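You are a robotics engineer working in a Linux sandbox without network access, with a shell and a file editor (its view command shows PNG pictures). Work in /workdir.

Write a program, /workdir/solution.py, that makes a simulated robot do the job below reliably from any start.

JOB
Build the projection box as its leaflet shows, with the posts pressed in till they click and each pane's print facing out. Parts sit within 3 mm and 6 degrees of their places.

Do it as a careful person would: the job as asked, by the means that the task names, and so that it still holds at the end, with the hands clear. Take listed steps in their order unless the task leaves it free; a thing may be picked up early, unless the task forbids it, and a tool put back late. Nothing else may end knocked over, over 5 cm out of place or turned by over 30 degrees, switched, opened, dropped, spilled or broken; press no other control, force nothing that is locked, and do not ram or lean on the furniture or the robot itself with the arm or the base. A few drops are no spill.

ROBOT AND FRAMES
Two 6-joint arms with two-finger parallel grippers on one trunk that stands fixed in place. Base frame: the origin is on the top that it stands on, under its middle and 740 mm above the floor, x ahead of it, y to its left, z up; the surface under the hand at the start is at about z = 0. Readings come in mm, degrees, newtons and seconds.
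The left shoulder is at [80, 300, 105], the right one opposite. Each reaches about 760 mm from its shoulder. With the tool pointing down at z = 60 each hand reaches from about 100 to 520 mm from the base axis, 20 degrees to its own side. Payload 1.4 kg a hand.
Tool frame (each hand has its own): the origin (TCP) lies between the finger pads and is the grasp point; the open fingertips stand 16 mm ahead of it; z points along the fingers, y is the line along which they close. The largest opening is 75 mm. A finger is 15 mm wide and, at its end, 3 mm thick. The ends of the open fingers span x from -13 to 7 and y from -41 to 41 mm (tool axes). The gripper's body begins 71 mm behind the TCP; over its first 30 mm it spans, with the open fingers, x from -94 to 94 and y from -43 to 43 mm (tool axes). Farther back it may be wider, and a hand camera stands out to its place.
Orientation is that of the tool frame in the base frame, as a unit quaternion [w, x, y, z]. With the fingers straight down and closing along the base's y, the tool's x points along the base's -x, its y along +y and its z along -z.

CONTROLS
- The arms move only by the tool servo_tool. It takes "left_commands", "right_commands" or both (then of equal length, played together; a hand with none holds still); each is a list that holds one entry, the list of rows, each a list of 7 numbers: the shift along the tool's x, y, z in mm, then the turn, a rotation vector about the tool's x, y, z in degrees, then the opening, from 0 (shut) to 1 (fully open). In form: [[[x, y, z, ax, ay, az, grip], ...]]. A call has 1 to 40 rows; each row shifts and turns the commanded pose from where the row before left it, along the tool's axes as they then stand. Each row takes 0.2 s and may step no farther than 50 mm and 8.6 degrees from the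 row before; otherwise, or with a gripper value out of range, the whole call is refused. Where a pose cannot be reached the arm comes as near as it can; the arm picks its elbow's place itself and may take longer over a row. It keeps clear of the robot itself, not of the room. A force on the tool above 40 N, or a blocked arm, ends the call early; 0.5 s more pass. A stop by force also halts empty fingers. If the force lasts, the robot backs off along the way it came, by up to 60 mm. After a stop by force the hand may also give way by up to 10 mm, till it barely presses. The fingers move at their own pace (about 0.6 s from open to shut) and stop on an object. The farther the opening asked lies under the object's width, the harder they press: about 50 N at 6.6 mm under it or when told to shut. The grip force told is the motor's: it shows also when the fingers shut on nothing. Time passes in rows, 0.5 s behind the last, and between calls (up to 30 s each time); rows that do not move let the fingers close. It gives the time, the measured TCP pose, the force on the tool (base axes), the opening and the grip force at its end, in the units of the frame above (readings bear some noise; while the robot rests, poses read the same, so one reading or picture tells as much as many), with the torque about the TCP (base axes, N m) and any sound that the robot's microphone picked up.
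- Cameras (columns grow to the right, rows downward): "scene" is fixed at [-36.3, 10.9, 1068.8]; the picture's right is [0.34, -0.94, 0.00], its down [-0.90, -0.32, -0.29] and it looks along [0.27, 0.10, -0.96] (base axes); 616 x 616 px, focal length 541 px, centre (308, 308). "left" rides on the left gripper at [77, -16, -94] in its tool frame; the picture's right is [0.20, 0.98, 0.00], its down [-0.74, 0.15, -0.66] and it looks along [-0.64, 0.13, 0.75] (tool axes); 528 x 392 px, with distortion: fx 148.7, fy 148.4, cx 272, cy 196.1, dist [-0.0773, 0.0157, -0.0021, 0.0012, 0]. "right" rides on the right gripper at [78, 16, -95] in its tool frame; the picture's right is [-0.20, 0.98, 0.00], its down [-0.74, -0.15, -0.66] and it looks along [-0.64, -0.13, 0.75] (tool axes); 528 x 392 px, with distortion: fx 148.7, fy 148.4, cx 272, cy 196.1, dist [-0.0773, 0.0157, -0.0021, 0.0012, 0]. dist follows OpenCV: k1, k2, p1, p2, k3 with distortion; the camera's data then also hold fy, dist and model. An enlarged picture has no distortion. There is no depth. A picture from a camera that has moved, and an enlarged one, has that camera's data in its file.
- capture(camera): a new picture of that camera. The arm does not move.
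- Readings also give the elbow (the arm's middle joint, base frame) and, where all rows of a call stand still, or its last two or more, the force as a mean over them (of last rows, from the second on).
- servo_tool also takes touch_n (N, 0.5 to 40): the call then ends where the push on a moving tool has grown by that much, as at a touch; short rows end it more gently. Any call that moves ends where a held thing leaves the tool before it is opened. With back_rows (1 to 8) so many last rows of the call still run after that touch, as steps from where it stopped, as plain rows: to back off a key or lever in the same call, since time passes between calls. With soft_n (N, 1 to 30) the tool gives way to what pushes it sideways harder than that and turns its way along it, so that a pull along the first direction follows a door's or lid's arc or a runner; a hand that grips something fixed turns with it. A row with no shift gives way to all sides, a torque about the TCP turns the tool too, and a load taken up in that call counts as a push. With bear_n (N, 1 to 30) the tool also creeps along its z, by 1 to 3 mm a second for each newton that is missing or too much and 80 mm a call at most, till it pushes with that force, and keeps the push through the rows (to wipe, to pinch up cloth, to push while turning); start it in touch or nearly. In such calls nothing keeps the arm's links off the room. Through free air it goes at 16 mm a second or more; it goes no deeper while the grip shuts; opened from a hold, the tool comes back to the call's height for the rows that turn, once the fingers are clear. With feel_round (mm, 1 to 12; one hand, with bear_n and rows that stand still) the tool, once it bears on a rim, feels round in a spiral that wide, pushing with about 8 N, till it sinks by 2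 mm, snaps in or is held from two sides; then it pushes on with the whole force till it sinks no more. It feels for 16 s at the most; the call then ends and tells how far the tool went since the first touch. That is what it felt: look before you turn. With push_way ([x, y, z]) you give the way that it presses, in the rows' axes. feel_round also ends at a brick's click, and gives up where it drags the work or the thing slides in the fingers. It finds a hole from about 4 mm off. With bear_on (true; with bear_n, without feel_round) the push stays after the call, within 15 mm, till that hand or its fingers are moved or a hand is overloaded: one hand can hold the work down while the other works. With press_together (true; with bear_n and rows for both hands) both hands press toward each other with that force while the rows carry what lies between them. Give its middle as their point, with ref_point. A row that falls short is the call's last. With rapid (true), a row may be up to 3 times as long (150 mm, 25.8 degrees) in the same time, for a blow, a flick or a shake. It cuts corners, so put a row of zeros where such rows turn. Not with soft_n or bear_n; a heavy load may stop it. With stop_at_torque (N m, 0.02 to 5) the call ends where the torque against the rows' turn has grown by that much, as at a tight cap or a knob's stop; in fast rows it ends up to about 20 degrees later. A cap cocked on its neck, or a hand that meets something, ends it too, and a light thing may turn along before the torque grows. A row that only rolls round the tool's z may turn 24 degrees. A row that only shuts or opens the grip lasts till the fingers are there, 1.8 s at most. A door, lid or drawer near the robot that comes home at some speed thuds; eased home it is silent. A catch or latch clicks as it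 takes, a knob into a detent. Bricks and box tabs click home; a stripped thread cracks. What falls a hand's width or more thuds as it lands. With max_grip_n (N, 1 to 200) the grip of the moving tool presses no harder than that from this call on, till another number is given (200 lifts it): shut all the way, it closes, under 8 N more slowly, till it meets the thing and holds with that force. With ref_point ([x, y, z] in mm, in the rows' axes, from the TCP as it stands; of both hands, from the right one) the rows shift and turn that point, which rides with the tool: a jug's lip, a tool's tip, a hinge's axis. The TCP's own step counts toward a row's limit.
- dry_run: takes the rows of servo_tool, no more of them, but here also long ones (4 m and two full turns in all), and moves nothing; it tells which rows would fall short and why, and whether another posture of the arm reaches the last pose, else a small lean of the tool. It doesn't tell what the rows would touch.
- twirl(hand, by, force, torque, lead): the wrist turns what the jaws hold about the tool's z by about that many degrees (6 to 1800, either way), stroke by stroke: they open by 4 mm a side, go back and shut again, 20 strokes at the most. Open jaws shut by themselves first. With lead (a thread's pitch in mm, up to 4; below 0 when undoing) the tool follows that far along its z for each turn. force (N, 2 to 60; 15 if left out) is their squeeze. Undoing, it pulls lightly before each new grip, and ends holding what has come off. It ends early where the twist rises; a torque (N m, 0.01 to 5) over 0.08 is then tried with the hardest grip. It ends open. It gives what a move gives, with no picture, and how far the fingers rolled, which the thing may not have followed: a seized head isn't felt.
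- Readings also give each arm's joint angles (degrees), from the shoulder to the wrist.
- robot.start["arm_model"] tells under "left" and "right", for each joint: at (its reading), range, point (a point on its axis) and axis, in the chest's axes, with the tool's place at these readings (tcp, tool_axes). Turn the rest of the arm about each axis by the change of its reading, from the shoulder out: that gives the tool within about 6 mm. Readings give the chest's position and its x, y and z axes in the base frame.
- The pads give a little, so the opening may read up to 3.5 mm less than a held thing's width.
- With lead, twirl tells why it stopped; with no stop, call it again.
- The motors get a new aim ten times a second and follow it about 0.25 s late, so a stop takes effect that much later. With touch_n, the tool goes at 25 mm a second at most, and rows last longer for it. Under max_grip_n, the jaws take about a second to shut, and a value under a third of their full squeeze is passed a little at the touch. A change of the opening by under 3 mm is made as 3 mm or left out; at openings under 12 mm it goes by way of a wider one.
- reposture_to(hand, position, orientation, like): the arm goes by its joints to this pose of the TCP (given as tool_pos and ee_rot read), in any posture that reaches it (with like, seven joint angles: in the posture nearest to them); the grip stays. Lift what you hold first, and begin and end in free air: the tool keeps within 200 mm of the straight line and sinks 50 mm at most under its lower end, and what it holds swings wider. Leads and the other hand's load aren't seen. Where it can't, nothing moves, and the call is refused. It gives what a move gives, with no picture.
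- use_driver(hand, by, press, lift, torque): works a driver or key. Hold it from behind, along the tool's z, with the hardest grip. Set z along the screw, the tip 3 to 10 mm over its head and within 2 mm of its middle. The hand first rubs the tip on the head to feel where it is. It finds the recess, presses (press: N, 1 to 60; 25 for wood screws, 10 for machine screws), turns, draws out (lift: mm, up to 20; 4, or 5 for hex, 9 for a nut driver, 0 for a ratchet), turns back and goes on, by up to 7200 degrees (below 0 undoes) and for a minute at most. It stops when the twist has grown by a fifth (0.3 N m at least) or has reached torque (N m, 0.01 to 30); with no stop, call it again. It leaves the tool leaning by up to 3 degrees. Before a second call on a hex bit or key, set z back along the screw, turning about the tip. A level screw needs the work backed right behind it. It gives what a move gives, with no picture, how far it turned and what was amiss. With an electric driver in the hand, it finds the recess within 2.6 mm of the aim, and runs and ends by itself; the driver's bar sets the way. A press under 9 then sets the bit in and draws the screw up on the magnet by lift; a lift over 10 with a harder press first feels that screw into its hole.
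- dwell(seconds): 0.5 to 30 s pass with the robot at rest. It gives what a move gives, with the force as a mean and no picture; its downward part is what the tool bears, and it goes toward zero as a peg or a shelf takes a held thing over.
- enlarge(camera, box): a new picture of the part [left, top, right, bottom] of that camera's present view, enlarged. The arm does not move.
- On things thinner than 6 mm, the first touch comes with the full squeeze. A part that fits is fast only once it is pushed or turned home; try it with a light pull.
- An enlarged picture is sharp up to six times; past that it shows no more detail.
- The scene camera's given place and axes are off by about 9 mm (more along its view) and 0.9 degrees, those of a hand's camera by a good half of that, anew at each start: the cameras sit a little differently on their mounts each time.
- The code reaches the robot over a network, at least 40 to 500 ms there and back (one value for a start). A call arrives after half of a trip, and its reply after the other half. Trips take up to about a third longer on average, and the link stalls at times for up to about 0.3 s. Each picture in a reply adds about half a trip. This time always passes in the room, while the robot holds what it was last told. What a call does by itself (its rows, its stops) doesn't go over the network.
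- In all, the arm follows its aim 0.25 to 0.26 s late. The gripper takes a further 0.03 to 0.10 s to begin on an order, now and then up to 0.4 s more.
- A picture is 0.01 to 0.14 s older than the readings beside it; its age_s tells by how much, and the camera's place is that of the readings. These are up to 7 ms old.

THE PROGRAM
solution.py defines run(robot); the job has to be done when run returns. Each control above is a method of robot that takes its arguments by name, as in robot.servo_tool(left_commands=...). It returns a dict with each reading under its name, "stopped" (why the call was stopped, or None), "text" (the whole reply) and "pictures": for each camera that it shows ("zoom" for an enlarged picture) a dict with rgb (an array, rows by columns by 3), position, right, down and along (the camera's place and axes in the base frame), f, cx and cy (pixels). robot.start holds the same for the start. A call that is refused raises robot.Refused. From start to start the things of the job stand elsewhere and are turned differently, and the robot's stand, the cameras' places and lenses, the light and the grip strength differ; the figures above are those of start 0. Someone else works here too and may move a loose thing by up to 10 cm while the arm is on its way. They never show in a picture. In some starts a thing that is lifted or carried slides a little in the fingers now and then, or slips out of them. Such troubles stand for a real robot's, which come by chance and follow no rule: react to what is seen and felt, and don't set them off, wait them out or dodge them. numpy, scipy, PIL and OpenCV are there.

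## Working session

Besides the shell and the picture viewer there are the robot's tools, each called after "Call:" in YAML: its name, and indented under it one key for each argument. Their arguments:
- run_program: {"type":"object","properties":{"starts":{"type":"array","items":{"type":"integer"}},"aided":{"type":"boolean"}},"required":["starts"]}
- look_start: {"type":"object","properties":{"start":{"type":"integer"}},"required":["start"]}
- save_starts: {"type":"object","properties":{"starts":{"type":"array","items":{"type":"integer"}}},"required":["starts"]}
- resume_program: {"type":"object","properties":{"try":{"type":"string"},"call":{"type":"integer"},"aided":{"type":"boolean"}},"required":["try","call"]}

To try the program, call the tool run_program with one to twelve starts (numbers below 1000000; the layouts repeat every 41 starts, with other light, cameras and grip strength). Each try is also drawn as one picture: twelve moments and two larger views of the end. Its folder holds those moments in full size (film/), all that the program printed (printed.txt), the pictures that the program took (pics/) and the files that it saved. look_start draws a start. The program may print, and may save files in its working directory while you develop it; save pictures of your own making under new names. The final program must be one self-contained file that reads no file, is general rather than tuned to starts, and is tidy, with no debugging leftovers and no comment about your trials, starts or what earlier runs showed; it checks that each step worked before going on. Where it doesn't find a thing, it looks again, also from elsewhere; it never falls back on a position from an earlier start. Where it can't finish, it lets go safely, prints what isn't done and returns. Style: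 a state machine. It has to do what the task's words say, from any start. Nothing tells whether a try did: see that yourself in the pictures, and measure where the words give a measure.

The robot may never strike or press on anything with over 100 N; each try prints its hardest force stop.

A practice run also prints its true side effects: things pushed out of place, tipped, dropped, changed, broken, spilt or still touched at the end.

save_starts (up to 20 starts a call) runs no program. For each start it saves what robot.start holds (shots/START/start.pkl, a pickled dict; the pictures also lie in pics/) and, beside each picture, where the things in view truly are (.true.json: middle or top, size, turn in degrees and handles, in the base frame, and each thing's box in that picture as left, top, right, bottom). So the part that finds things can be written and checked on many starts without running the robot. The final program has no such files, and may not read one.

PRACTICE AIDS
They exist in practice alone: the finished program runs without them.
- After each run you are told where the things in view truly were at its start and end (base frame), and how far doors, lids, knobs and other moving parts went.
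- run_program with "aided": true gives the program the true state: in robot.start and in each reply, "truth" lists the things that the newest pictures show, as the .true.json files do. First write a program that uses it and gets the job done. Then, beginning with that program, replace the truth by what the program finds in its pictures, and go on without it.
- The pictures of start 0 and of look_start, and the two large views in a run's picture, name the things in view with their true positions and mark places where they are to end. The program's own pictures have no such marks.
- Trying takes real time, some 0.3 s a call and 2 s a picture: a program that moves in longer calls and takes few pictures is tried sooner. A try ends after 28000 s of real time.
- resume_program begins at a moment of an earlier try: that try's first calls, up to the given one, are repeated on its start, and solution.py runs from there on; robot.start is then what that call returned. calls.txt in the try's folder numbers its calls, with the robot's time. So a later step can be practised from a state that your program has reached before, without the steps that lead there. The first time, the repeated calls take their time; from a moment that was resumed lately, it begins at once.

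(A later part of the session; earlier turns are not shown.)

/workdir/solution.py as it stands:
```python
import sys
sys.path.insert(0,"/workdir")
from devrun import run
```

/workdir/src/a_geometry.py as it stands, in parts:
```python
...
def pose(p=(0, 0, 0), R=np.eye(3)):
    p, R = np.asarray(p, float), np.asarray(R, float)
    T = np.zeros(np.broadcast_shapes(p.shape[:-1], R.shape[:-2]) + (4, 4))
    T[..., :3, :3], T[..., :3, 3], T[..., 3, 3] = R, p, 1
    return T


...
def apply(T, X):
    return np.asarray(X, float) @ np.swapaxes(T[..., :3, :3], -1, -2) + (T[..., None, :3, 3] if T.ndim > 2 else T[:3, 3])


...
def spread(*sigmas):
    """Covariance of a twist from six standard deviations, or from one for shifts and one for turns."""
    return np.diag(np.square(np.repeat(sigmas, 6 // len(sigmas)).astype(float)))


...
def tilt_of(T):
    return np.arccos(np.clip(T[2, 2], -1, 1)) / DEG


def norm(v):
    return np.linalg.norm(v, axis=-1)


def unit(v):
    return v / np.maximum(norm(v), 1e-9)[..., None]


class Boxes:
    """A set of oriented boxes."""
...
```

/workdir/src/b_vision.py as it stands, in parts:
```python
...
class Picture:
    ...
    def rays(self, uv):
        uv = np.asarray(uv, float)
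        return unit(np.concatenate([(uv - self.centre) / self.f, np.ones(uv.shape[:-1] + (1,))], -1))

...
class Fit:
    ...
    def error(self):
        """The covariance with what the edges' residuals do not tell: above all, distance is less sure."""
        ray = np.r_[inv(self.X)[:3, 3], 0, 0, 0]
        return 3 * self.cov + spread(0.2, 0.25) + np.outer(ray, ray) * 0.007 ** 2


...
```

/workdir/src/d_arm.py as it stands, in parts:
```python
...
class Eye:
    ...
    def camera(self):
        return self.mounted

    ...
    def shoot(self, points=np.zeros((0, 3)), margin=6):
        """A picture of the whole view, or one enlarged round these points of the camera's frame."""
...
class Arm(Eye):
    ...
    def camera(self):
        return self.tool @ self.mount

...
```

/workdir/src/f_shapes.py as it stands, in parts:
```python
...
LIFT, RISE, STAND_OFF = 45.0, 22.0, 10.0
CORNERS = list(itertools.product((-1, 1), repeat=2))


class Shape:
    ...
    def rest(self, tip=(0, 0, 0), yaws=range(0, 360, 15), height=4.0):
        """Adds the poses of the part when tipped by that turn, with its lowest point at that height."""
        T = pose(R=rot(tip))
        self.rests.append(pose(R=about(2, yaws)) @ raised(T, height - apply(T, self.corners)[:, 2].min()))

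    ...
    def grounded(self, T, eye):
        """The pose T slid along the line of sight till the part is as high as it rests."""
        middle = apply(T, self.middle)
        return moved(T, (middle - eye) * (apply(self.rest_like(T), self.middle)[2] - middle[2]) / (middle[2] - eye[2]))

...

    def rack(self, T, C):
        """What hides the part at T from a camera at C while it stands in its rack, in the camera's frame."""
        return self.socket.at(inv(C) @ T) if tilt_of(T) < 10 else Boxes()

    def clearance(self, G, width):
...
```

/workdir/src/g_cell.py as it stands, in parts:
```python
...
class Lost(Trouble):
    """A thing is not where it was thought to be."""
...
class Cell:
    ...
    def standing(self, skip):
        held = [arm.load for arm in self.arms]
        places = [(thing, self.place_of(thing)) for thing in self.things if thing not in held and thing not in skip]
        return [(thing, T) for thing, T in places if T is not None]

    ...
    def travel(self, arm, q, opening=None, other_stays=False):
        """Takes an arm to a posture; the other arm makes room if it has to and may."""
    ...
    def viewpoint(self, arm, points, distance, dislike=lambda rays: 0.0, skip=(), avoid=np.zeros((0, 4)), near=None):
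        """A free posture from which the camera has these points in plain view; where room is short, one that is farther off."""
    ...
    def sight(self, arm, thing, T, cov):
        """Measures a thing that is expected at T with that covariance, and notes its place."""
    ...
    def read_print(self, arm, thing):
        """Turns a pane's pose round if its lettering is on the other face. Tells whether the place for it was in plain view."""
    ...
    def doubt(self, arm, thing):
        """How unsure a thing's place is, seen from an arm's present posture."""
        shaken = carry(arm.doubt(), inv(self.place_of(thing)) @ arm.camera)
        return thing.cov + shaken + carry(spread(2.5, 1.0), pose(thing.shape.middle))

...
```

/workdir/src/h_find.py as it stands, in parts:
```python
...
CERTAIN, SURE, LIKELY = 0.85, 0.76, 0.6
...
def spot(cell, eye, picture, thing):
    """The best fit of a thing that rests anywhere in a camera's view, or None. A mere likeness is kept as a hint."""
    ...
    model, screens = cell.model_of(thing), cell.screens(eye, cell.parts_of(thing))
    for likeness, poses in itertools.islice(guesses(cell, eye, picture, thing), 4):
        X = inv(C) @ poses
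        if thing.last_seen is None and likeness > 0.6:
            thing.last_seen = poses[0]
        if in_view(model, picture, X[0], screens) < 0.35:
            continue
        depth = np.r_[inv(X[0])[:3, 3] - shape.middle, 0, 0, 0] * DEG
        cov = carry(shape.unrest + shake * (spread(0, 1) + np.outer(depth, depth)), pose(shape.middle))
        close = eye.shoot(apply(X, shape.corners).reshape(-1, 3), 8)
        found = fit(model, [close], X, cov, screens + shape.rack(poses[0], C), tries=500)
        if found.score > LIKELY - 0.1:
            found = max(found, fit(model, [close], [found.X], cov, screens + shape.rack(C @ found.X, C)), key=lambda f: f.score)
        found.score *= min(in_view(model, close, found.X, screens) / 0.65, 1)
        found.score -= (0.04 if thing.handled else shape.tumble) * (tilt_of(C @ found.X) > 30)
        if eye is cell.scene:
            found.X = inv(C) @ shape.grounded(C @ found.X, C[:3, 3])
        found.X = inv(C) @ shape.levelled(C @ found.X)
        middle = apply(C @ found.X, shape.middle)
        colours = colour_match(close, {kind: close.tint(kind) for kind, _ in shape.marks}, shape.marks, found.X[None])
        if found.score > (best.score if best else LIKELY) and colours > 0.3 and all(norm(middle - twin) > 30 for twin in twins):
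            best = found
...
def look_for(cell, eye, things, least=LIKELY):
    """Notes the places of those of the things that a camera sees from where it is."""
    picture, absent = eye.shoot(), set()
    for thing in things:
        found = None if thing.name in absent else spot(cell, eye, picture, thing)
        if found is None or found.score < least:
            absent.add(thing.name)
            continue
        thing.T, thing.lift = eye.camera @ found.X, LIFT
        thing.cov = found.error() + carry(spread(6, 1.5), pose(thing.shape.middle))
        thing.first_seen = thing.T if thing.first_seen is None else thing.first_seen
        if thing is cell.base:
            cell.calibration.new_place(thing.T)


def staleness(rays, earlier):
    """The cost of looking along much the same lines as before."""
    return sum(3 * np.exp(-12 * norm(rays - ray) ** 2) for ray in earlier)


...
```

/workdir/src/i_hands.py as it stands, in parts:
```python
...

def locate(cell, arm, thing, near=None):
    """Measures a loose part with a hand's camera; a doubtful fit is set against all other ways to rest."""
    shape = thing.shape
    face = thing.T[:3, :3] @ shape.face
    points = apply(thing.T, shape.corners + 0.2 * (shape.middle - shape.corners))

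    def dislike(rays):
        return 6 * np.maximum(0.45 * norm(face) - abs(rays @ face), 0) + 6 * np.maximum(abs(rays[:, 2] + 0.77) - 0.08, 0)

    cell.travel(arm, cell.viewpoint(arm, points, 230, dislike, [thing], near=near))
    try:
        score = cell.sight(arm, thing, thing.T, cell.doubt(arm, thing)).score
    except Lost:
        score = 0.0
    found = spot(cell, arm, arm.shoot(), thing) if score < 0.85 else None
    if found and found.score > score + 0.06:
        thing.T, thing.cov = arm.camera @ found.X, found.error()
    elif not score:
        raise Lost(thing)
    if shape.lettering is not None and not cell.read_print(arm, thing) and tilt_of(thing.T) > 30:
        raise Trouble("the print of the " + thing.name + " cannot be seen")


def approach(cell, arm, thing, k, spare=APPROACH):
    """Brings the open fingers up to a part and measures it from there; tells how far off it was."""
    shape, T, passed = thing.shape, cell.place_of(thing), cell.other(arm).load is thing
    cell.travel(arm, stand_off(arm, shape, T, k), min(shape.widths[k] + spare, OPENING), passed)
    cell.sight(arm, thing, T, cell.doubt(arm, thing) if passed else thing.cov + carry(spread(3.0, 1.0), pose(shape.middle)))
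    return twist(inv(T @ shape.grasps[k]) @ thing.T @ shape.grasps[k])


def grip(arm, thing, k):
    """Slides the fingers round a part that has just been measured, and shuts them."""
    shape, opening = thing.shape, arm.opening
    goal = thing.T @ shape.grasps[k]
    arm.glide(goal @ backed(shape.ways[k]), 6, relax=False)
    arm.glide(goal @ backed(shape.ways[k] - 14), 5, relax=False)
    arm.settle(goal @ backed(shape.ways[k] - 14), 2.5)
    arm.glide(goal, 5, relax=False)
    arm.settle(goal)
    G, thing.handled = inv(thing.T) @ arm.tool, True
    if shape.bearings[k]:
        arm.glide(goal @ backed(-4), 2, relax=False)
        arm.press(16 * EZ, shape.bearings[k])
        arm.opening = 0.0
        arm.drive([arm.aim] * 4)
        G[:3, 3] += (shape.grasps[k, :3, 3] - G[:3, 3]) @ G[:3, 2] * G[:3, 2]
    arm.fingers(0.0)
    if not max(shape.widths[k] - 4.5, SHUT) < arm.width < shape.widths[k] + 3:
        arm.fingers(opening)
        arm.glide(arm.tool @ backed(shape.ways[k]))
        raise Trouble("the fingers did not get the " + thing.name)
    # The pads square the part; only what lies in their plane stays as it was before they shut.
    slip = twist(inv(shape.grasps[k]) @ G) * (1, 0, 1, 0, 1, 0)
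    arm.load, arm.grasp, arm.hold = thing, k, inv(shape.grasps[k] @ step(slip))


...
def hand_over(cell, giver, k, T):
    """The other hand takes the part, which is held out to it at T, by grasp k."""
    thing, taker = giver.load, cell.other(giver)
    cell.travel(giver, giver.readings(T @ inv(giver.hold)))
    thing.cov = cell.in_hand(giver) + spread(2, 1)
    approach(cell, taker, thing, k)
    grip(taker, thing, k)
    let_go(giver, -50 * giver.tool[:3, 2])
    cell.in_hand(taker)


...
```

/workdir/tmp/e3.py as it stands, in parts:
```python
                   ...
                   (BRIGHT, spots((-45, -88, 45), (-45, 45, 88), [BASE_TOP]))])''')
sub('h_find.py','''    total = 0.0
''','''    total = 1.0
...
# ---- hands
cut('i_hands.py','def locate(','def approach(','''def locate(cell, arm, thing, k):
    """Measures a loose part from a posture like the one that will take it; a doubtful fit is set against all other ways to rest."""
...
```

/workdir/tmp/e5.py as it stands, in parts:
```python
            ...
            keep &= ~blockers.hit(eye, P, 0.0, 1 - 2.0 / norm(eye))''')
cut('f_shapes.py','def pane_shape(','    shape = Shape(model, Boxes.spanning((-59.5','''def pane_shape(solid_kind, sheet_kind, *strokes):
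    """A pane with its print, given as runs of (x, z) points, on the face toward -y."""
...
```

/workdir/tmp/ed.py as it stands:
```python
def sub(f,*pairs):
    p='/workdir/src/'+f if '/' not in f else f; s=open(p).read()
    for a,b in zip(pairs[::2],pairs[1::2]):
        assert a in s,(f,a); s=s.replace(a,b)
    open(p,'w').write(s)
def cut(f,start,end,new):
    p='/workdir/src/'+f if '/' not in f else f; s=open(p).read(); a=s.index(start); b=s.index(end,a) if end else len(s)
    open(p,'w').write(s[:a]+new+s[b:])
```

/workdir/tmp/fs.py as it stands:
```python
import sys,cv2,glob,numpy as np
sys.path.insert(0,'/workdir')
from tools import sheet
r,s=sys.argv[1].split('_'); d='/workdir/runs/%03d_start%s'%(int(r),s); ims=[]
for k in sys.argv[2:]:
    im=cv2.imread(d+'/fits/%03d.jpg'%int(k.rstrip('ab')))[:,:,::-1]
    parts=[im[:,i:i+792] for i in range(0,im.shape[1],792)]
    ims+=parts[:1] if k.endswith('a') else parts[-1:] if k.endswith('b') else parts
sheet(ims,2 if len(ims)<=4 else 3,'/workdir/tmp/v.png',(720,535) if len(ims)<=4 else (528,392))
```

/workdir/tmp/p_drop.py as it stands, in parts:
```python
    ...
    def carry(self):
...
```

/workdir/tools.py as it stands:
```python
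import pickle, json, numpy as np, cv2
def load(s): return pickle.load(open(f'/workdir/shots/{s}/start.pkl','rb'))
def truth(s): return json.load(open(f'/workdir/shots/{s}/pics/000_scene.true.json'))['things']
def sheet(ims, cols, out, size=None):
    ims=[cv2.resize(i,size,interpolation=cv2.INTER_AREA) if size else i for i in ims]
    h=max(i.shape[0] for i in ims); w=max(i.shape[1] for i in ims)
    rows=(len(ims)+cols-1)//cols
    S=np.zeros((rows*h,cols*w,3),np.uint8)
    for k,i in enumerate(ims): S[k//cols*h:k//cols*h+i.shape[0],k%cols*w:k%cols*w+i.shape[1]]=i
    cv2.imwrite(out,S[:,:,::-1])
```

View /workdir/tmp/v.png

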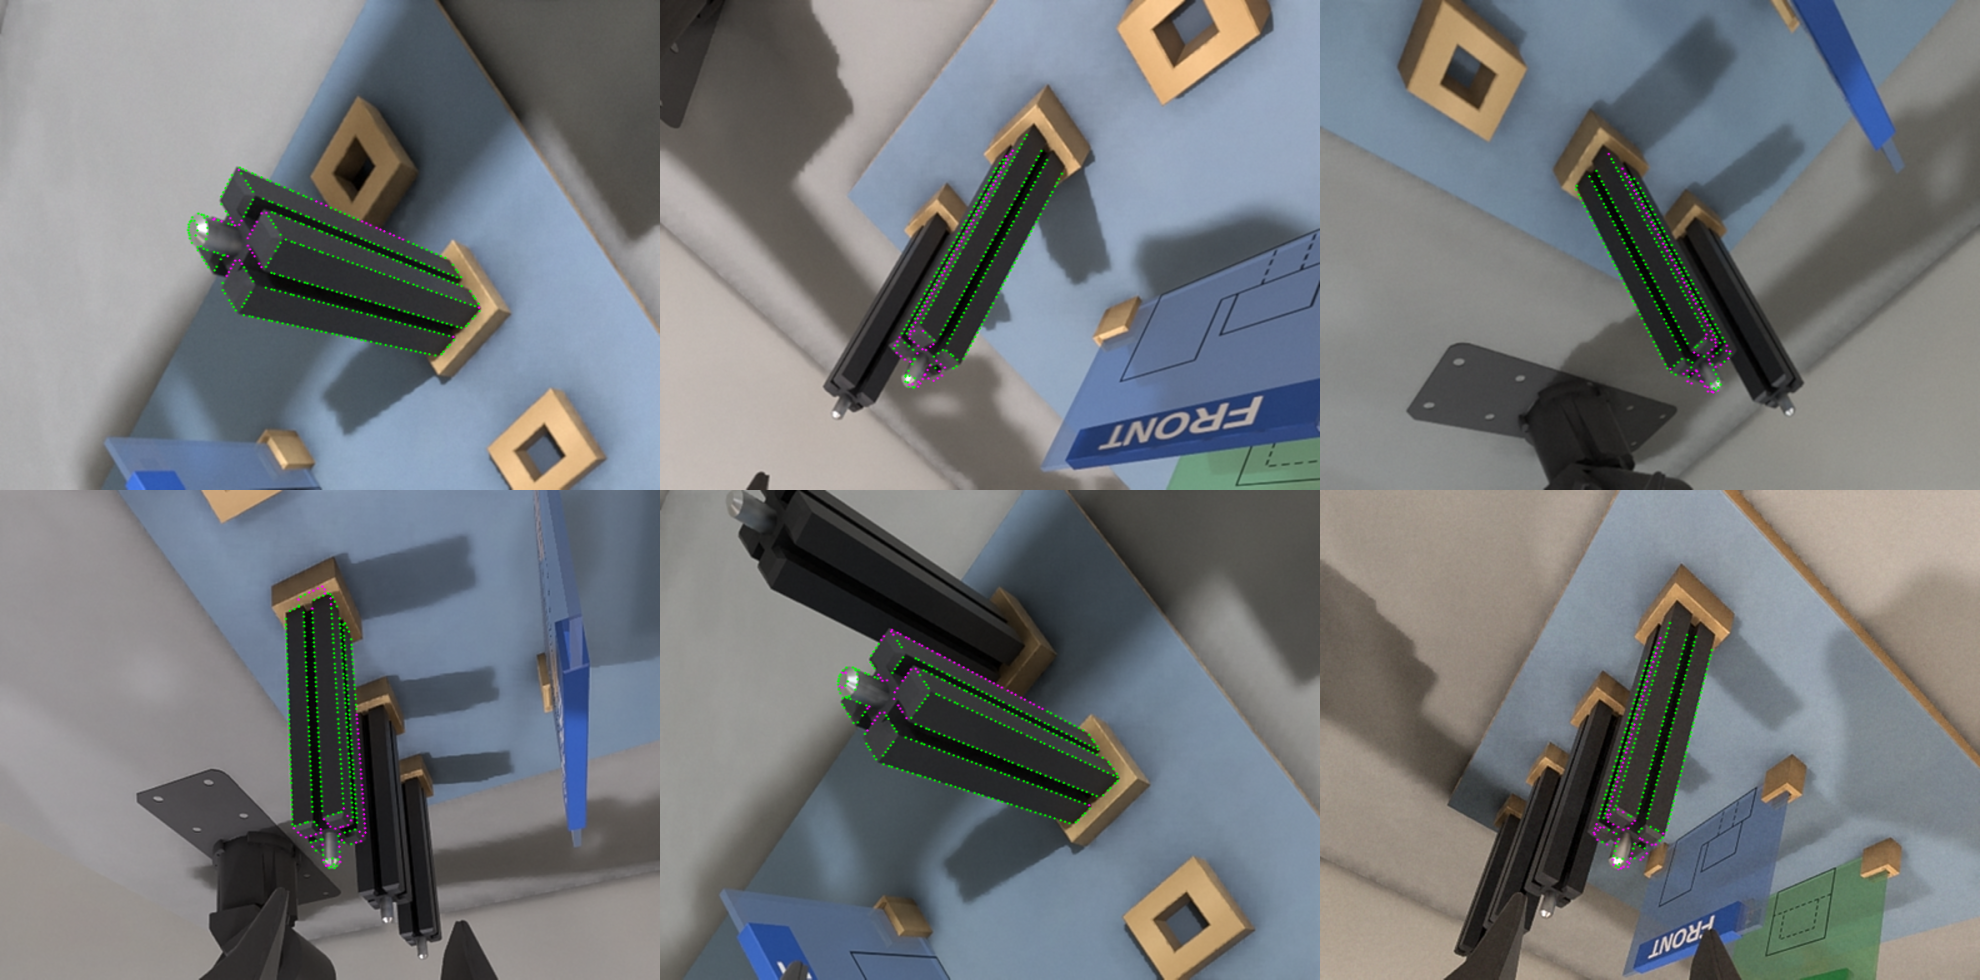

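```bash
cd /workdir; cat > tmp/e1.py <<'EOF'
from ed import *
sub('f_shapes.py',
'''CORNERS = list(itertools.product((-1, 1), repeat=2))
''','''CORNERS = list(itertools.product((-1, 1), repeat=2))
IN_RACK = spread(5, 5, 1.5, 2, 2, 5)
''',
'''    def rack(self, T, C):
        """What hides the part at T from a camera at C while it stands in its rack, in the camera's frame."""
        return self.socket.at(inv(C) @ T) if tilt_of(T) < 10 else Boxes()
''','''    def racked(self, T):
        return len(self.socket.frames) > 0 and tilt_of(T) < 10

    def rack(self, T, C):
        """What hides the part at T from a camera at C while it stands in its rack, in the camera's frame."""
        return self.socket.at(inv(C) @ T) if self.racked(T) else Boxes()

    def leeway(self, T):
        """The covariance of a pose that is known only roughly, but for how the part rests."""
        return carry(IN_RACK if self.racked(T) else self.unrest, pose(self.middle))
''')
sub('h_find.py',
'''        cov = carry(shape.unrest + shake * (spread(0, 1) + np.outer(depth, depth)), pose(shape.middle))
''','''        cov = shape.leeway(poses[0]) + shake * carry(spread(0, 1) + np.outer(depth, depth), pose(shape.middle))
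''',
'''            found = max(found, fit(model, [close], [found.X], cov, screens + shape.rack(C @ found.X, C)), key=lambda f: f.score)
''','''            T = shape.grounded(C @ found.X, C[:3, 3]) if shape.racked(C @ found.X) and eye is not cell.scene else C @ found.X
            found = max(found, fit(model, [close], [inv(C) @ T], cov, screens + shape.rack(T, C)), key=lambda f: f.score)
''',
'''        thing.cov = found.error() + carry(spread(6, 1.5), pose(thing.shape.middle))
''','''        thing.cov = thing.shape.leeway(thing.T) if thing.shape.racked(thing.T) else found.error() + carry(spread(6, 1.5), pose(thing.shape.middle))
''')
cut('i_hands.py','def locate(','def approach','''def examine(cell, arm, thing):
    """Measures a loose part from where a hand is and gives the score; a doubtful fit is set against all other ways to rest."""
    try:
        score = cell.sight(arm, thing, thing.T, cell.doubt(arm, thing)).score
    except Lost:
        score = 0.0
    found = spot(cell, arm, arm.shoot(), thing) if score < CERTAIN else None
    if found and found.score > score + 0.06:
        score, thing.T, thing.cov = found.score, arm.camera @ found.X, found.error()
    if score and thing.shape.lettering is not None and not cell.read_print(arm, thing):
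        score /= 2
    return score


def locate(cell, arm, thing, near=None):
    """Measures a loose part, if need be from several sides, and never against the background of its twins."""
    def dislike(rays):
        aside = abs(np.cross(unit(rays * (1, 1, 0))[:, None], twins)[..., 2]).min(1, initial=99)
        return 6 * np.maximum(0.45 * norm(face) - abs(rays @ face), 0) + 6 * np.maximum(abs(rays[:, 2] + 0.77) - 0.08, 0) \\
            + np.clip((42 - aside) / 3, 0, 4) + staleness(rays, views)

    shape, views, results = thing.shape, [], []
    for enough in (CERTAIN - 0.02, SURE, 0.0):
        face, points = thing.T[:3, :3] @ shape.face, apply(thing.T, shape.corners + 0.2 * (shape.middle - shape.corners))
        twins = np.reshape([T[:3, 3] for twin, T in cell.standing([thing]) if twin.shape is shape], (-1, 3)) - thing.T[:3, 3]
        twins = twins[norm(twins) < 135]
        cell.travel(arm, cell.viewpoint(arm, points, 230, dislike, [thing], near=near))
        views.append(unit(points.mean(0) - arm.camera[:3, 3]))
        results.append((examine(cell, arm, thing), thing.T, thing.cov))
        score, thing.T, thing.cov = max(results, key=lambda result: result[0])
        if not score:
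            raise Lost(thing)
        if score > enough:
            return
        thing.cov = shape.leeway(thing.T)


''')
sub('i_hands.py',
'''< arm.width < shape.widths[k] + 3:''','''< arm.width < shape.widths[k] + (0.3 if shape.racked(thing.T) and not passed else 3):''',
'''def grip(arm, thing, k):
    """Slides the fingers round a part that has just been measured, and shuts them."""''',
'''def grip(arm, thing, k, passed=False):
    """Slides the fingers round a part that has just been measured, and shuts them. Held askew, a part would jam in its rack."""''',
'''    grip(taker, thing, k)''','''    grip(taker, thing, k, True)''')
EOF
cd tmp; python e1.py; cd ..; sed -n 95,125p runs/045_start10/log.txt | cut -c1-150; grep -h -B8 "fingers .* 0.0 \(10.7\|20.[02]\)" runs/04[35]_start*/log.txt | grep "fingers .* 0.0\|STATE\|plan" | cut -c1-120
```

```text
109  239.8  spot left post None
111  239.8   fit066 spot s post share 0.23 n 385 moved [-17.7  -7.8 -24.5  -1.    0.8 -53.7] d 1616 8.7s
112  239.8   fit067 spot s post share 0.28 n 367 moved [  4.8 -40.6   6.6 -94.4  51.3  92.6] d 1626 10.4s
113  239.8   fit068 spot s post share 0.31 n 280 moved [ 13.6   3.4  10.9 -10.9   1.5  12.6] d 1486 5.2s
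113  239.8  spot scene post None
117  252.0   fit069 spot l post share 0.17 n 220 moved [ 1.8 -0.7 -4.   3.5 -5.8 68.3] d 348 9.5s
118  252.0   fit070 spot l post share 0.18 n 134 moved [ -0.1 -36.9  21.3 -66.4   2.9   0.6] d 372 13.2s
119  252.0   fit071 spot l post share 0.20 n 274 moved [  0.9  -2.1  -1.2   1.8  -1.  -10.7] d 503 7.9s
120  252.0   fit072 spot l post share 0.14 n 399 moved [   1.1   -8.6  106.6 -167.6   -3.2    8.9] d 540 13.6s
120  252.0  spot left post None
122  252.0   fit073 spot s post share 0.13 n 244 moved [ 11.7  11.4  12.6  -4.2  -2.5 -35.2] d 1375 8.3s
123  252.0   fit074 spot s post share 0.32 n 262 moved [-20.   -8.9 -30.9  -3.   -2.  -74.8] d 1630 4.7s
124  252.0   fit075 spot s post share 0.29 n 302 moved [ -4.5   3.2 100.7 168.  -18.9   3.5] d 1465 5.3s
124  252.0  spot scene post None
130  284.5   fit076 spot r post share 0.65 n 238 moved [ 7.5 10.3 -0.8 11.7  0.7  3.2] d 407 12.0s
130  284.5   fit077 spot r post share 0.64 n 244 moved [-2.1  0.1  2.8 -0.2  1.2 -0.8] d 404 4.5s
131  284.5   fit078 spot r post share 0.32 n 346 moved [   9.    -0.2   87.7 -175.4   -0.9    0.3] d 427 9.5s
132  284.5   fit079 spot r post share 0.89 n 385 moved [  6.6  43.4  -0.2  -0.8   0.1 -14.1] d 299 8.2s
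132  284.5  spot right post None
134  284.5   fit080 spot s post share 0.27 n 284 moved [-25.4  14.   20.5  -2.5   0.8  14.8] d 1574 4.1s
135  284.5   fit081 spot s post share 0.28 n 307 moved [ -2.4   2.8 101.4 168.2 -19.1   1.1] d 1466 7.3s
135  284.5  spot scene post None
135  284.5 PRINT Setback in the state 'search': the post cannot be found
135  284.5 TROUBLE search:81 < step:30 Trouble
135  284.5 STATE recover (real 834 s)
136  300.1 STATE search (real 836 s)
138  300.1   fit082 spot s post share 0.43 n 521 moved [-27.1 -28.7  37.4   6.4   8.5  83.9] d 1557 4.7s
139  300.1   fit083 spot s post share 0.29 n 299 moved [ -3.9   2.8  99.5 168.4 -19.4  -2.2] d 1466 4.6s
139  300.1  spot scene post None
140  300.1  spot left post None
142  300.1   fit084 spot r post share 0.45 n 146 moved [ 1.   8.6  7.7 11.4  1.9  2.7] d 397 11.0s
120  282.9   plan boss ([('l', 332, 150), ('r', 95, 45)], 5.4)
120  282.9 STATE pick (real 504 s)
127  303.3   fingers left 0.0 10.7 [0. 1. 2.]
219  581.3 STATE carry (real 1026 s)
219  581.3   plan post ([('l', 199, 75), ('r', 155, 120), ('l', 74, 50)], 8.8)
219  581.3 STATE pass_on (real 1027 s)
235  624.3   fingers right 0.0 20.2 [-1. -1. -0.]
201  490.6   fingers left 0.0 26.4 [ 1. -0.  4.]
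203  493.8 STATE carry (real 1294 s)
203  493.8   plan boss ([('l', 395, 89), ('r', 290, 120), ('l', 53, 0)], 7.6)
203  493.8 STATE pass_on (real 1299 s)
214  521.4   fingers right 0.0 10.7 [-1. -1.  0.]
363  962.1   fingers left 0.0 19.2 [ 1. -2.  1.]
365  965.6 STATE carry (real 2125 s)
365  965.6   plan post ([('l', 83, 70), ('r', 216, 135), ('l', 62, 20)], 6.2)
365  965.6 STATE pass_on (real 2128 s)
377  998.8   fingers right 0.0 20.0 [ 1. -1.  0.]
```

```bash
cd /workdir; sed -n 1,135p runs/045_start10/log.txt | grep -v "  fit0[0-9][0-9] base_in" | grep -v "fit0.. spot s" | cut -c1-130 | tail -62; python tmp/fs.py 45_10 76 79 84 86
```

```text
 11    0.0  spot scene post 0.90 (-22 20 0, 0 0)
 15    0.0  spot scene post 0.60 (-24 22 0, 0 0)
 23   52.6  spot scene top 0.83 (-21 9 -3, 0 0)
 24   52.6  spot scene blue pane 0.82 (-25 21 0, 0 0)
 25   52.6  spot scene green pane 0.83 (-27 21 0, 0 0)
 27   52.6  spot scene post 0.61 (-24 22 0, 0 1)
 27   52.6  spot scene post None
 27   52.6 STATE search (real 305 s)
 27   52.6 STATE calibrate (real 305 s)
 71  167.9  spot scene base 0.99 (-25 15 0, 0 0)
 71  167.9 STATE search (real 450 s)
 74  167.9  spot scene post None
 75  167.9  spot left post None
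 76  167.9  spot right post None
 80  180.4   fit048 spot l post share 0.10 n 274 moved [  0.    6.6   5.8  -1.9   1.4 -67.1] d 677 4.6s
 81  180.4   fit049 spot l post share 0.09 n 227 moved [ 9.3 -2.5 -4.   0.4 -8.9  7.6] d 727 5.8s
 81  180.4  spot left post None
 84  180.4  spot scene post None
 90  198.3   fit052 spot l post share 0.32 n 297 moved [ 7.1 13.1 10.5  1.5  0.8  7.3] d 427 6.5s
 91  198.3   fit053 spot l post share 0.65 n 366 moved [-7.4 14.5 28.4  3.2 -4.6 -8.8] d 585 12.0s
 91  198.3   fit054 spot l post share 0.65 n 371 moved [-4.2 -0.6  6.3  0.1 -0.5  0.1] d 577 2.2s
 92  198.3   fit055 spot l post share 0.72 n 460 moved [-9.8  8.6  3.5  3.9 -1.2 10.2] d 501 9.7s
 92  198.3   fit056 spot l post share 0.97 n 418 moved [ -6.7 -12.1  -0.5   1.   -0.2 -11.5] d 512 3.5s
 92  198.3  spot left post 0.84 (-5 -1 1, -5 5)
 93  198.3   fit057 spot l post share 0.24 n 329 moved [ 11.4  11.5   2.2   2.1   2.  -32.8] d 431 7.3s
 94  198.3   fit058 spot l post share 0.18 n 555 moved [ -7.2 -14.    6.7  -4.8   0.5 -24.7] d 411 6.6s
 95  198.3   fit059 spot l post share 0.45 n 373 moved [ -7.9  18.6  79.4 145.5 -17.6   9.1] d 595 7.2s
 95  198.3  spot left post None
100  198.3  spot scene post None
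103  231.9  spot left post None
106  231.9  spot scene post None
109  239.8  spot left post None
113  239.8  spot scene post None
117  252.0   fit069 spot l post share 0.17 n 220 moved [ 1.8 -0.7 -4.   3.5 -5.8 68.3] d 348 9.5s
118  252.0   fit070 spot l post share 0.18 n 134 moved [ -0.1 -36.9  21.3 -66.4   2.9   0.6] d 372 13.2s
119  252.0   fit071 spot l post share 0.20 n 274 moved [  0.9  -2.1  -1.2   1.8  -1.  -10.7] d 503 7.9s
120  252.0   fit072 spot l post share 0.14 n 399 moved [   1.1   -8.6  106.6 -167.6   -3.2    8.9] d 540 13.6s
120  252.0  spot left post None
124  252.0  spot scene post None
130  284.5   fit076 spot r post share 0.65 n 238 moved [ 7.5 10.3 -0.8 11.7  0.7  3.2] d 407 12.0s
130  284.5   fit077 spot r post share 0.64 n 244 moved [-2.1  0.1  2.8 -0.2  1.2 -0.8] d 404 4.5s
131  284.5   fit078 spot r post share 0.32 n 346 moved [   9.    -0.2   87.7 -175.4   -0.9    0.3] d 427 9.5s
132  284.5   fit079 spot r post share 0.89 n 385 moved [  6.6  43.4  -0.2  -0.8   0.1 -14.1] d 299 8.2s
132  284.5  spot right post None
135  284.5  spot scene post None
135  284.5 PRINT Setback in the state 'search': the post cannot be found
135  284.5 TROUBLE search:81 < step:30 Trouble
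135  284.5 STATE recover (real 834 s)
136  300.1 STATE search (real 836 s)
139  300.1  spot scene post None
140  300.1  spot left post None
142  300.1   fit084 spot r post share 0.45 n 146 moved [ 1.   8.6  7.7 11.4  1.9  2.7] d 397 11.0s
143  300.1   fit085 spot r post share 0.36 n 229 moved [  0.2  10.6 -11.2   9.2   4.8  -0.6] d 346 8.7s
144  300.1   fit086 spot r post share 0.91 n 385 moved [ 20.6  35.   -0.2  -0.8   0.2 -32. ] d 299 8.5s
144  300.1   fit087 spot r post share 0.86 n 394 moved [-0.1  1.1  0.7  0.1 -0.1 -0.5] d 297 6.0s
144  300.1  spot right post 0.86 (-7 -2 0, 0 0)
144  300.1 STATE choose (real 891 s)
144  300.1   plan block ([('l', 60, 0)], 0.9)
144  300.1 STATE locate (real 892 s)
149  325.1   fit088 sight l block share 0.97 n 263 moved [ 1.8 -3.7  3.5  0.3  0.7  0. ] d 251 2.3s
149  325.1   sight true error (1 -1 0, 0 0)
149  325.1   plan block ([('l', 60, 0)], 0.9)
```

View /workdir/tmp/v.png

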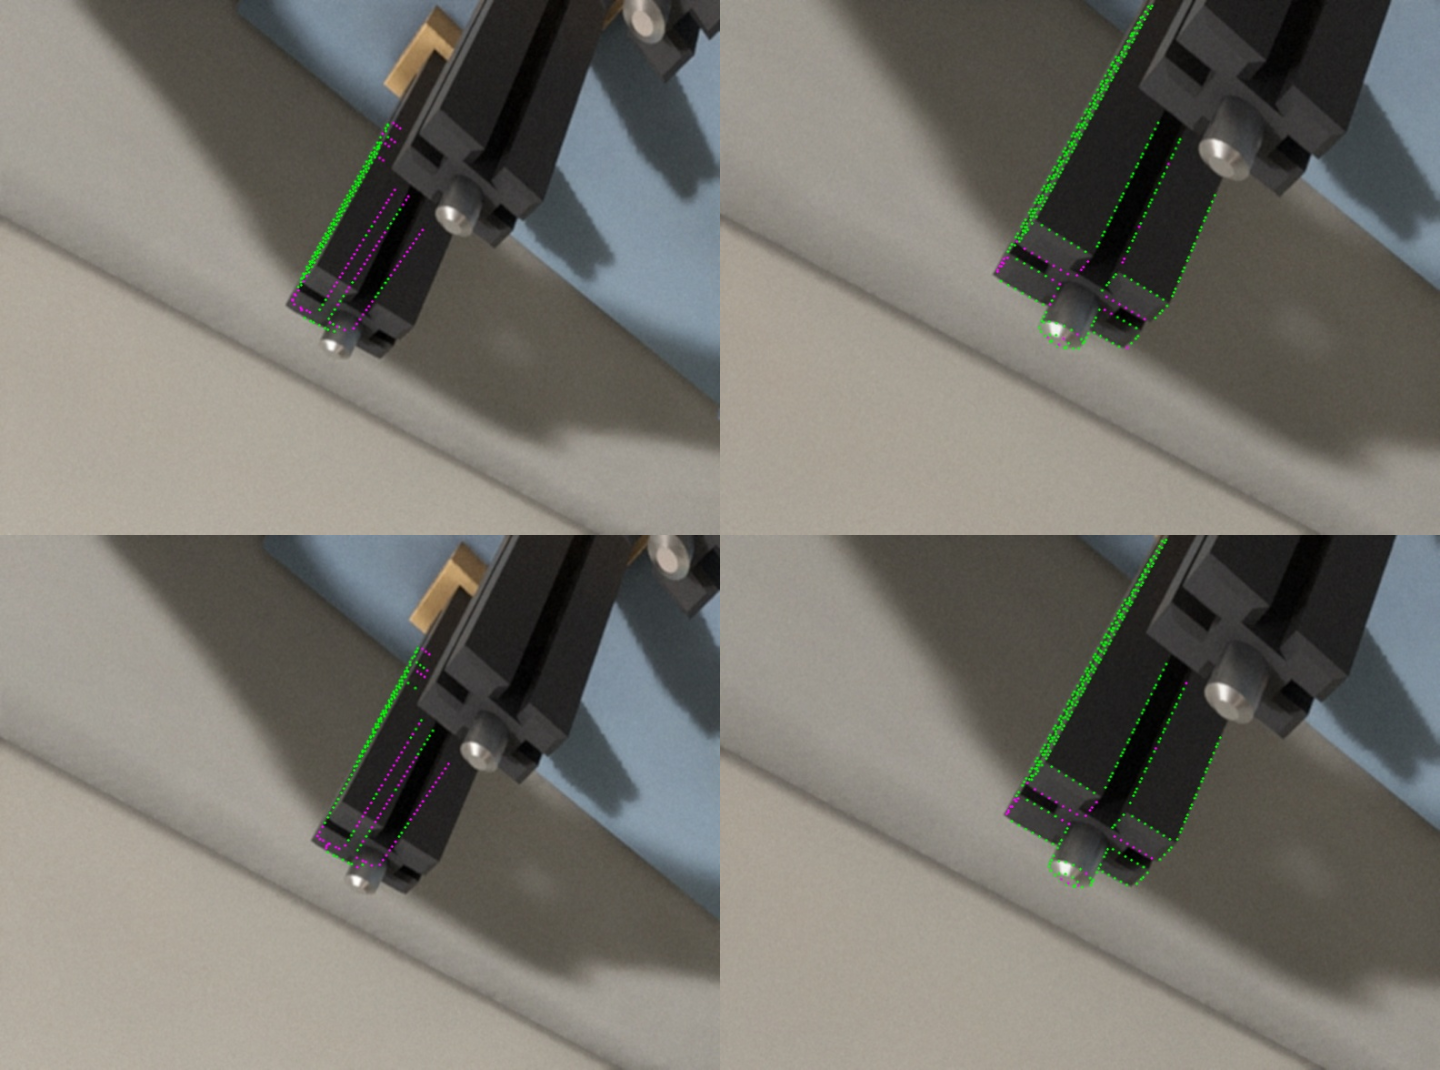

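```bash
cd /workdir && wc -l src/*.py && cat tmp/build.sh && cat tmp/cfg.json && df -h . | tail -1 && cat src/h_find.py
```

```text
   185 src/a_geometry.py
   311 src/b_vision.py
   170 src/c_kinematics.py
   213 src/d_arm.py
   141 src/e_space.py
   260 src/f_shapes.py
   289 src/g_cell.py
   144 src/h_find.py
   155 src/h_plan.py
   178 src/i_hands.py
   207 src/j_mount.py
   247 src/m_job.py
  2500 total
#!/bin/bash
# final: self-contained; dev: stub
cd /workdir
if [ "$1" = dev ]; then printf 'import sys\nsys.path.insert(0,"/workdir")\nfrom devrun import run\n' > solution.py; else cat src/*.py > solution.py; python -m py_compile solution.py; fi
wc -l solution.py
{"dump":1,"setbacks":6}
/dev/vda        252G   31G   51G  38% /


# ----------------------------------------------------------------------------- finding things

WORKTOP = np.array([(40, -780), (720, 780)])
CERTAIN, SURE, LIKELY = 0.85, 0.76, 0.6
AREAS = [(300, 420), (300, -380), (300, 0), (150, 550), (470, 480), (150, 170), (470, 120), (150, -170), (450, -200), (200, -580)]


def colour_match(picture, tints, marks, X, shifts=np.zeros((1, 3))):
    """How well the picture has a shape's colours, for each shift of each of its poses X in the camera's frame."""
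    total = 1.0
    for kind, points in marks:
        uv = picture.project(apply(X, points) + shifts[:, None, None])
        u, v = np.moveaxis(np.clip(np.round(uv), 0, picture.size - 1).astype(int), -1, 0)
        total = total * ((tints[kind][v, u] * picture.holds(uv, 0)).mean(-1) + 0.1)
    return total ** (1 / len(marks)) - 0.1


def guesses(cell, eye, picture, thing):
    """Yields, place by place and the best first, resting poses that would put a thing's colours where the picture has them."""
    shape, C = thing.shape, eye.camera
    kinds = {kind for kind, _ in shape.marks}
    alike = [(t, T) for t, T in cell.standing([thing]) if t is cell.leaflet or kinds & {kind for kind, _ in t.shape.marks}]
    covers = sum((t.shape.solid.at(T) for t, T in alike), cell.body(eye, 1.0) if DARK in kinds else Boxes())
    free = picture.uncovered(covers.grown(3).at(inv(C)))
    tints = {kind: picture.tint(kind) * free for kind in kinds}
    poses, scores, labels = [np.zeros((0, 4, 4))], [np.zeros(0)], [np.zeros(0)]
    for (kind, points), (n, rests) in itertools.product(shape.marks, enumerate(shape.rests)):
        rays = picture.rays(np.argwhere(tints[kind] > 0.4)[:, ::-1]) @ C[:3, :3].T
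        rays, anchors = rays[rays[:, 2] < -0.1], apply(rests, points[:1])[:, 0]
        places = C[:3, 3] + rays * (anchors[0, 2] - C[2, 3]) / rays[:, 2:]
        places = places[((places[:, :2] > WORKTOP[0]) & (places[:, :2] < WORKTOP[1])).all(1)]
        places = RANDOM.permutation(places[np.unique(np.round(places[:, :2] / 3), axis=0, return_index=True)[1]])[:2500]
        score = colour_match(picture, tints, shape.marks, inv(C) @ moved(rests, -anchors), places @ C[:3, :3])
        where, which = np.nonzero(score > max(0.25, 0.5 * score.max(initial=0)))
        poses.append(moved(rests[which], places[where] - anchors[which]))
        scores.append(score[where, which] + 0.05 * (n == 0))
        labels.append(1000 * n + which)
    order = np.argsort(-np.concatenate(scores))
    poses, scores, labels = (np.concatenate(v)[order] for v in (poses, scores, labels))
    middles = apply(poses, shape.middle[None])[:, 0]
    left = np.ones(len(poses), bool)
    for twin, T in alike:
        left &= (twin.name != thing.name) | (norm((middles - apply(T, shape.middle))[:, :2]) > 30)
    while left.any():
        near = left & (norm((middles - middles[left.argmax()])[:, :2]) < 15 + 0.15 * np.ptp(shape.corners, axis=0).max())
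        good = np.flatnonzero(near & (scores > 0.7 * scores[left.argmax()]))
        yield scores[good[0]], poses[np.sort(good[np.unique(labels[good], return_index=True)[1]])[:40]]
        left &= ~near


def spot(cell, eye, picture, thing):
    """The best fit of a thing that rests anywhere in a camera's view, or None. A mere likeness is kept as a hint."""
    shape, C, best, shake = thing.shape, eye.camera, None, eye.doubt()[3:, 3:].trace() / 3
    twins = [apply(T, shape.middle) for twin, T in cell.standing([thing]) if twin.name == thing.name]
    model, screens = cell.model_of(thing), cell.screens(eye, cell.parts_of(thing))
    for likeness, poses in itertools.islice(guesses(cell, eye, picture, thing), 4):
        X = inv(C) @ poses
        if thing.last_seen is None and likeness > 0.6:
            thing.last_seen = poses[0]
        if in_view(model, picture, X[0], screens) < 0.35:
            continue
        depth = np.r_[inv(X[0])[:3, 3] - shape.middle, 0, 0, 0] * DEG
        cov = shape.leeway(poses[0]) + shake * carry(spread(0, 1) + np.outer(depth, depth), pose(shape.middle))
        close = eye.shoot(apply(X, shape.corners).reshape(-1, 3), 8)
        found = fit(model, [close], X, cov, screens + shape.rack(poses[0], C), tries=500)
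        if found.score > LIKELY - 0.1:
            T = shape.grounded(C @ found.X, C[:3, 3]) if shape.racked(C @ found.X) and eye is not cell.scene else C @ found.X
            found = max(found, fit(model, [close], [inv(C) @ T], cov, screens + shape.rack(T, C)), key=lambda f: f.score)
        found.score *= min(in_view(model, close, found.X, screens) / 0.65, 1)
        found.score -= (0.04 if thing.handled else shape.tumble) * (tilt_of(C @ found.X) > 30)
        if eye is cell.scene:
            found.X = inv(C) @ shape.grounded(C @ found.X, C[:3, 3])
        found.X = inv(C) @ shape.levelled(C @ found.X)
        middle = apply(C @ found.X, shape.middle)
        colours = colour_match(close, {kind: close.tint(kind) for kind, _ in shape.marks}, shape.marks, found.X[None])
        if found.score > (best.score if best else LIKELY) and colours > 0.3 and all(norm(middle - twin) > 30 for twin in twins):
            best = found
        if best and best.score > SURE:
            break
    return best


def look_for(cell, eye, things, least=LIKELY):
    """Notes the places of those of the things that a camera sees from where it is."""
    picture, absent = eye.shoot(), set()
    for thing in things:
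        found = None if thing.name in absent else spot(cell, eye, picture, thing)
        if found is None or found.score < least:
            absent.add(thing.name)
            continue
        thing.T, thing.lift = eye.camera @ found.X, LIFT
        thing.cov = thing.shape.leeway(thing.T) if thing.shape.racked(thing.T) else found.error() + carry(spread(6, 1.5), pose(thing.shape.middle))
        thing.first_seen = thing.T if thing.first_seen is None else thing.first_seen
        if thing is cell.base:
            cell.calibration.new_place(thing.T)


def staleness(rays, earlier):
    """The cost of looking along much the same lines as before."""
    return sum(3 * np.exp(-12 * norm(rays - ray) ** 2) for ray in earlier)


def search_for(cell, things):
    """Looks for things from where the cameras are, then round where they were last, then all over the worktop."""
    def still():
        return [thing for thing in things if thing.T is None]

    for eye in [cell.scene] + cell.arms:
        if still():
            look_for(cell, eye, still())
    hints = [thing.last_seen[:2, 3] for thing in things if thing.last_seen is not None]
    earlier = []
    for x, y in hints + hints + AREAS:
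        if not still():
            return
        arm = cell.arms[bool(y < 0)]
        arm = cell.other(arm) if arm.load else arm
        points = np.array(spots((x - 70, x + 70), (y - 70, y + 70), [20]))
        try:
            cell.park(cell.other(arm))
            cell.travel(arm, cell.viewpoint(arm, points, 380, lambda rays: 4 * np.maximum(rays[:, 2] + 0.75, 0) + staleness(rays, earlier[-2:])))
        except Trouble:
            continue
        earlier.append(unit(points.mean(0) - arm.camera[:3, 3]))
        look_for(cell, arm, still())
        if still():
            look_for(cell, cell.scene, still())


def tie_scene(cell):
    """Brings what the fixed camera has found into the frame of the calibrated arms. Tells whether the base stood still meanwhile."""
    found = spot(cell, cell.scene, cell.scene.shoot(), cell.base)
    if found is None:
        return True
    B = cell.scene.camera @ found.X
    if norm(offset(cell.base.T, B)[[0, 1, 5]]) > 5:
        return False
    shift = cell.calibration.base() @ inv(flat(B[0, 3], B[1, 3], 0, yaw_of(B)))
    cell.scene.mounted = shift @ cell.scene.mounted
    for thing in cell.things:
        thing.T = None if thing.T is None else shift @ thing.T
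    return True
```

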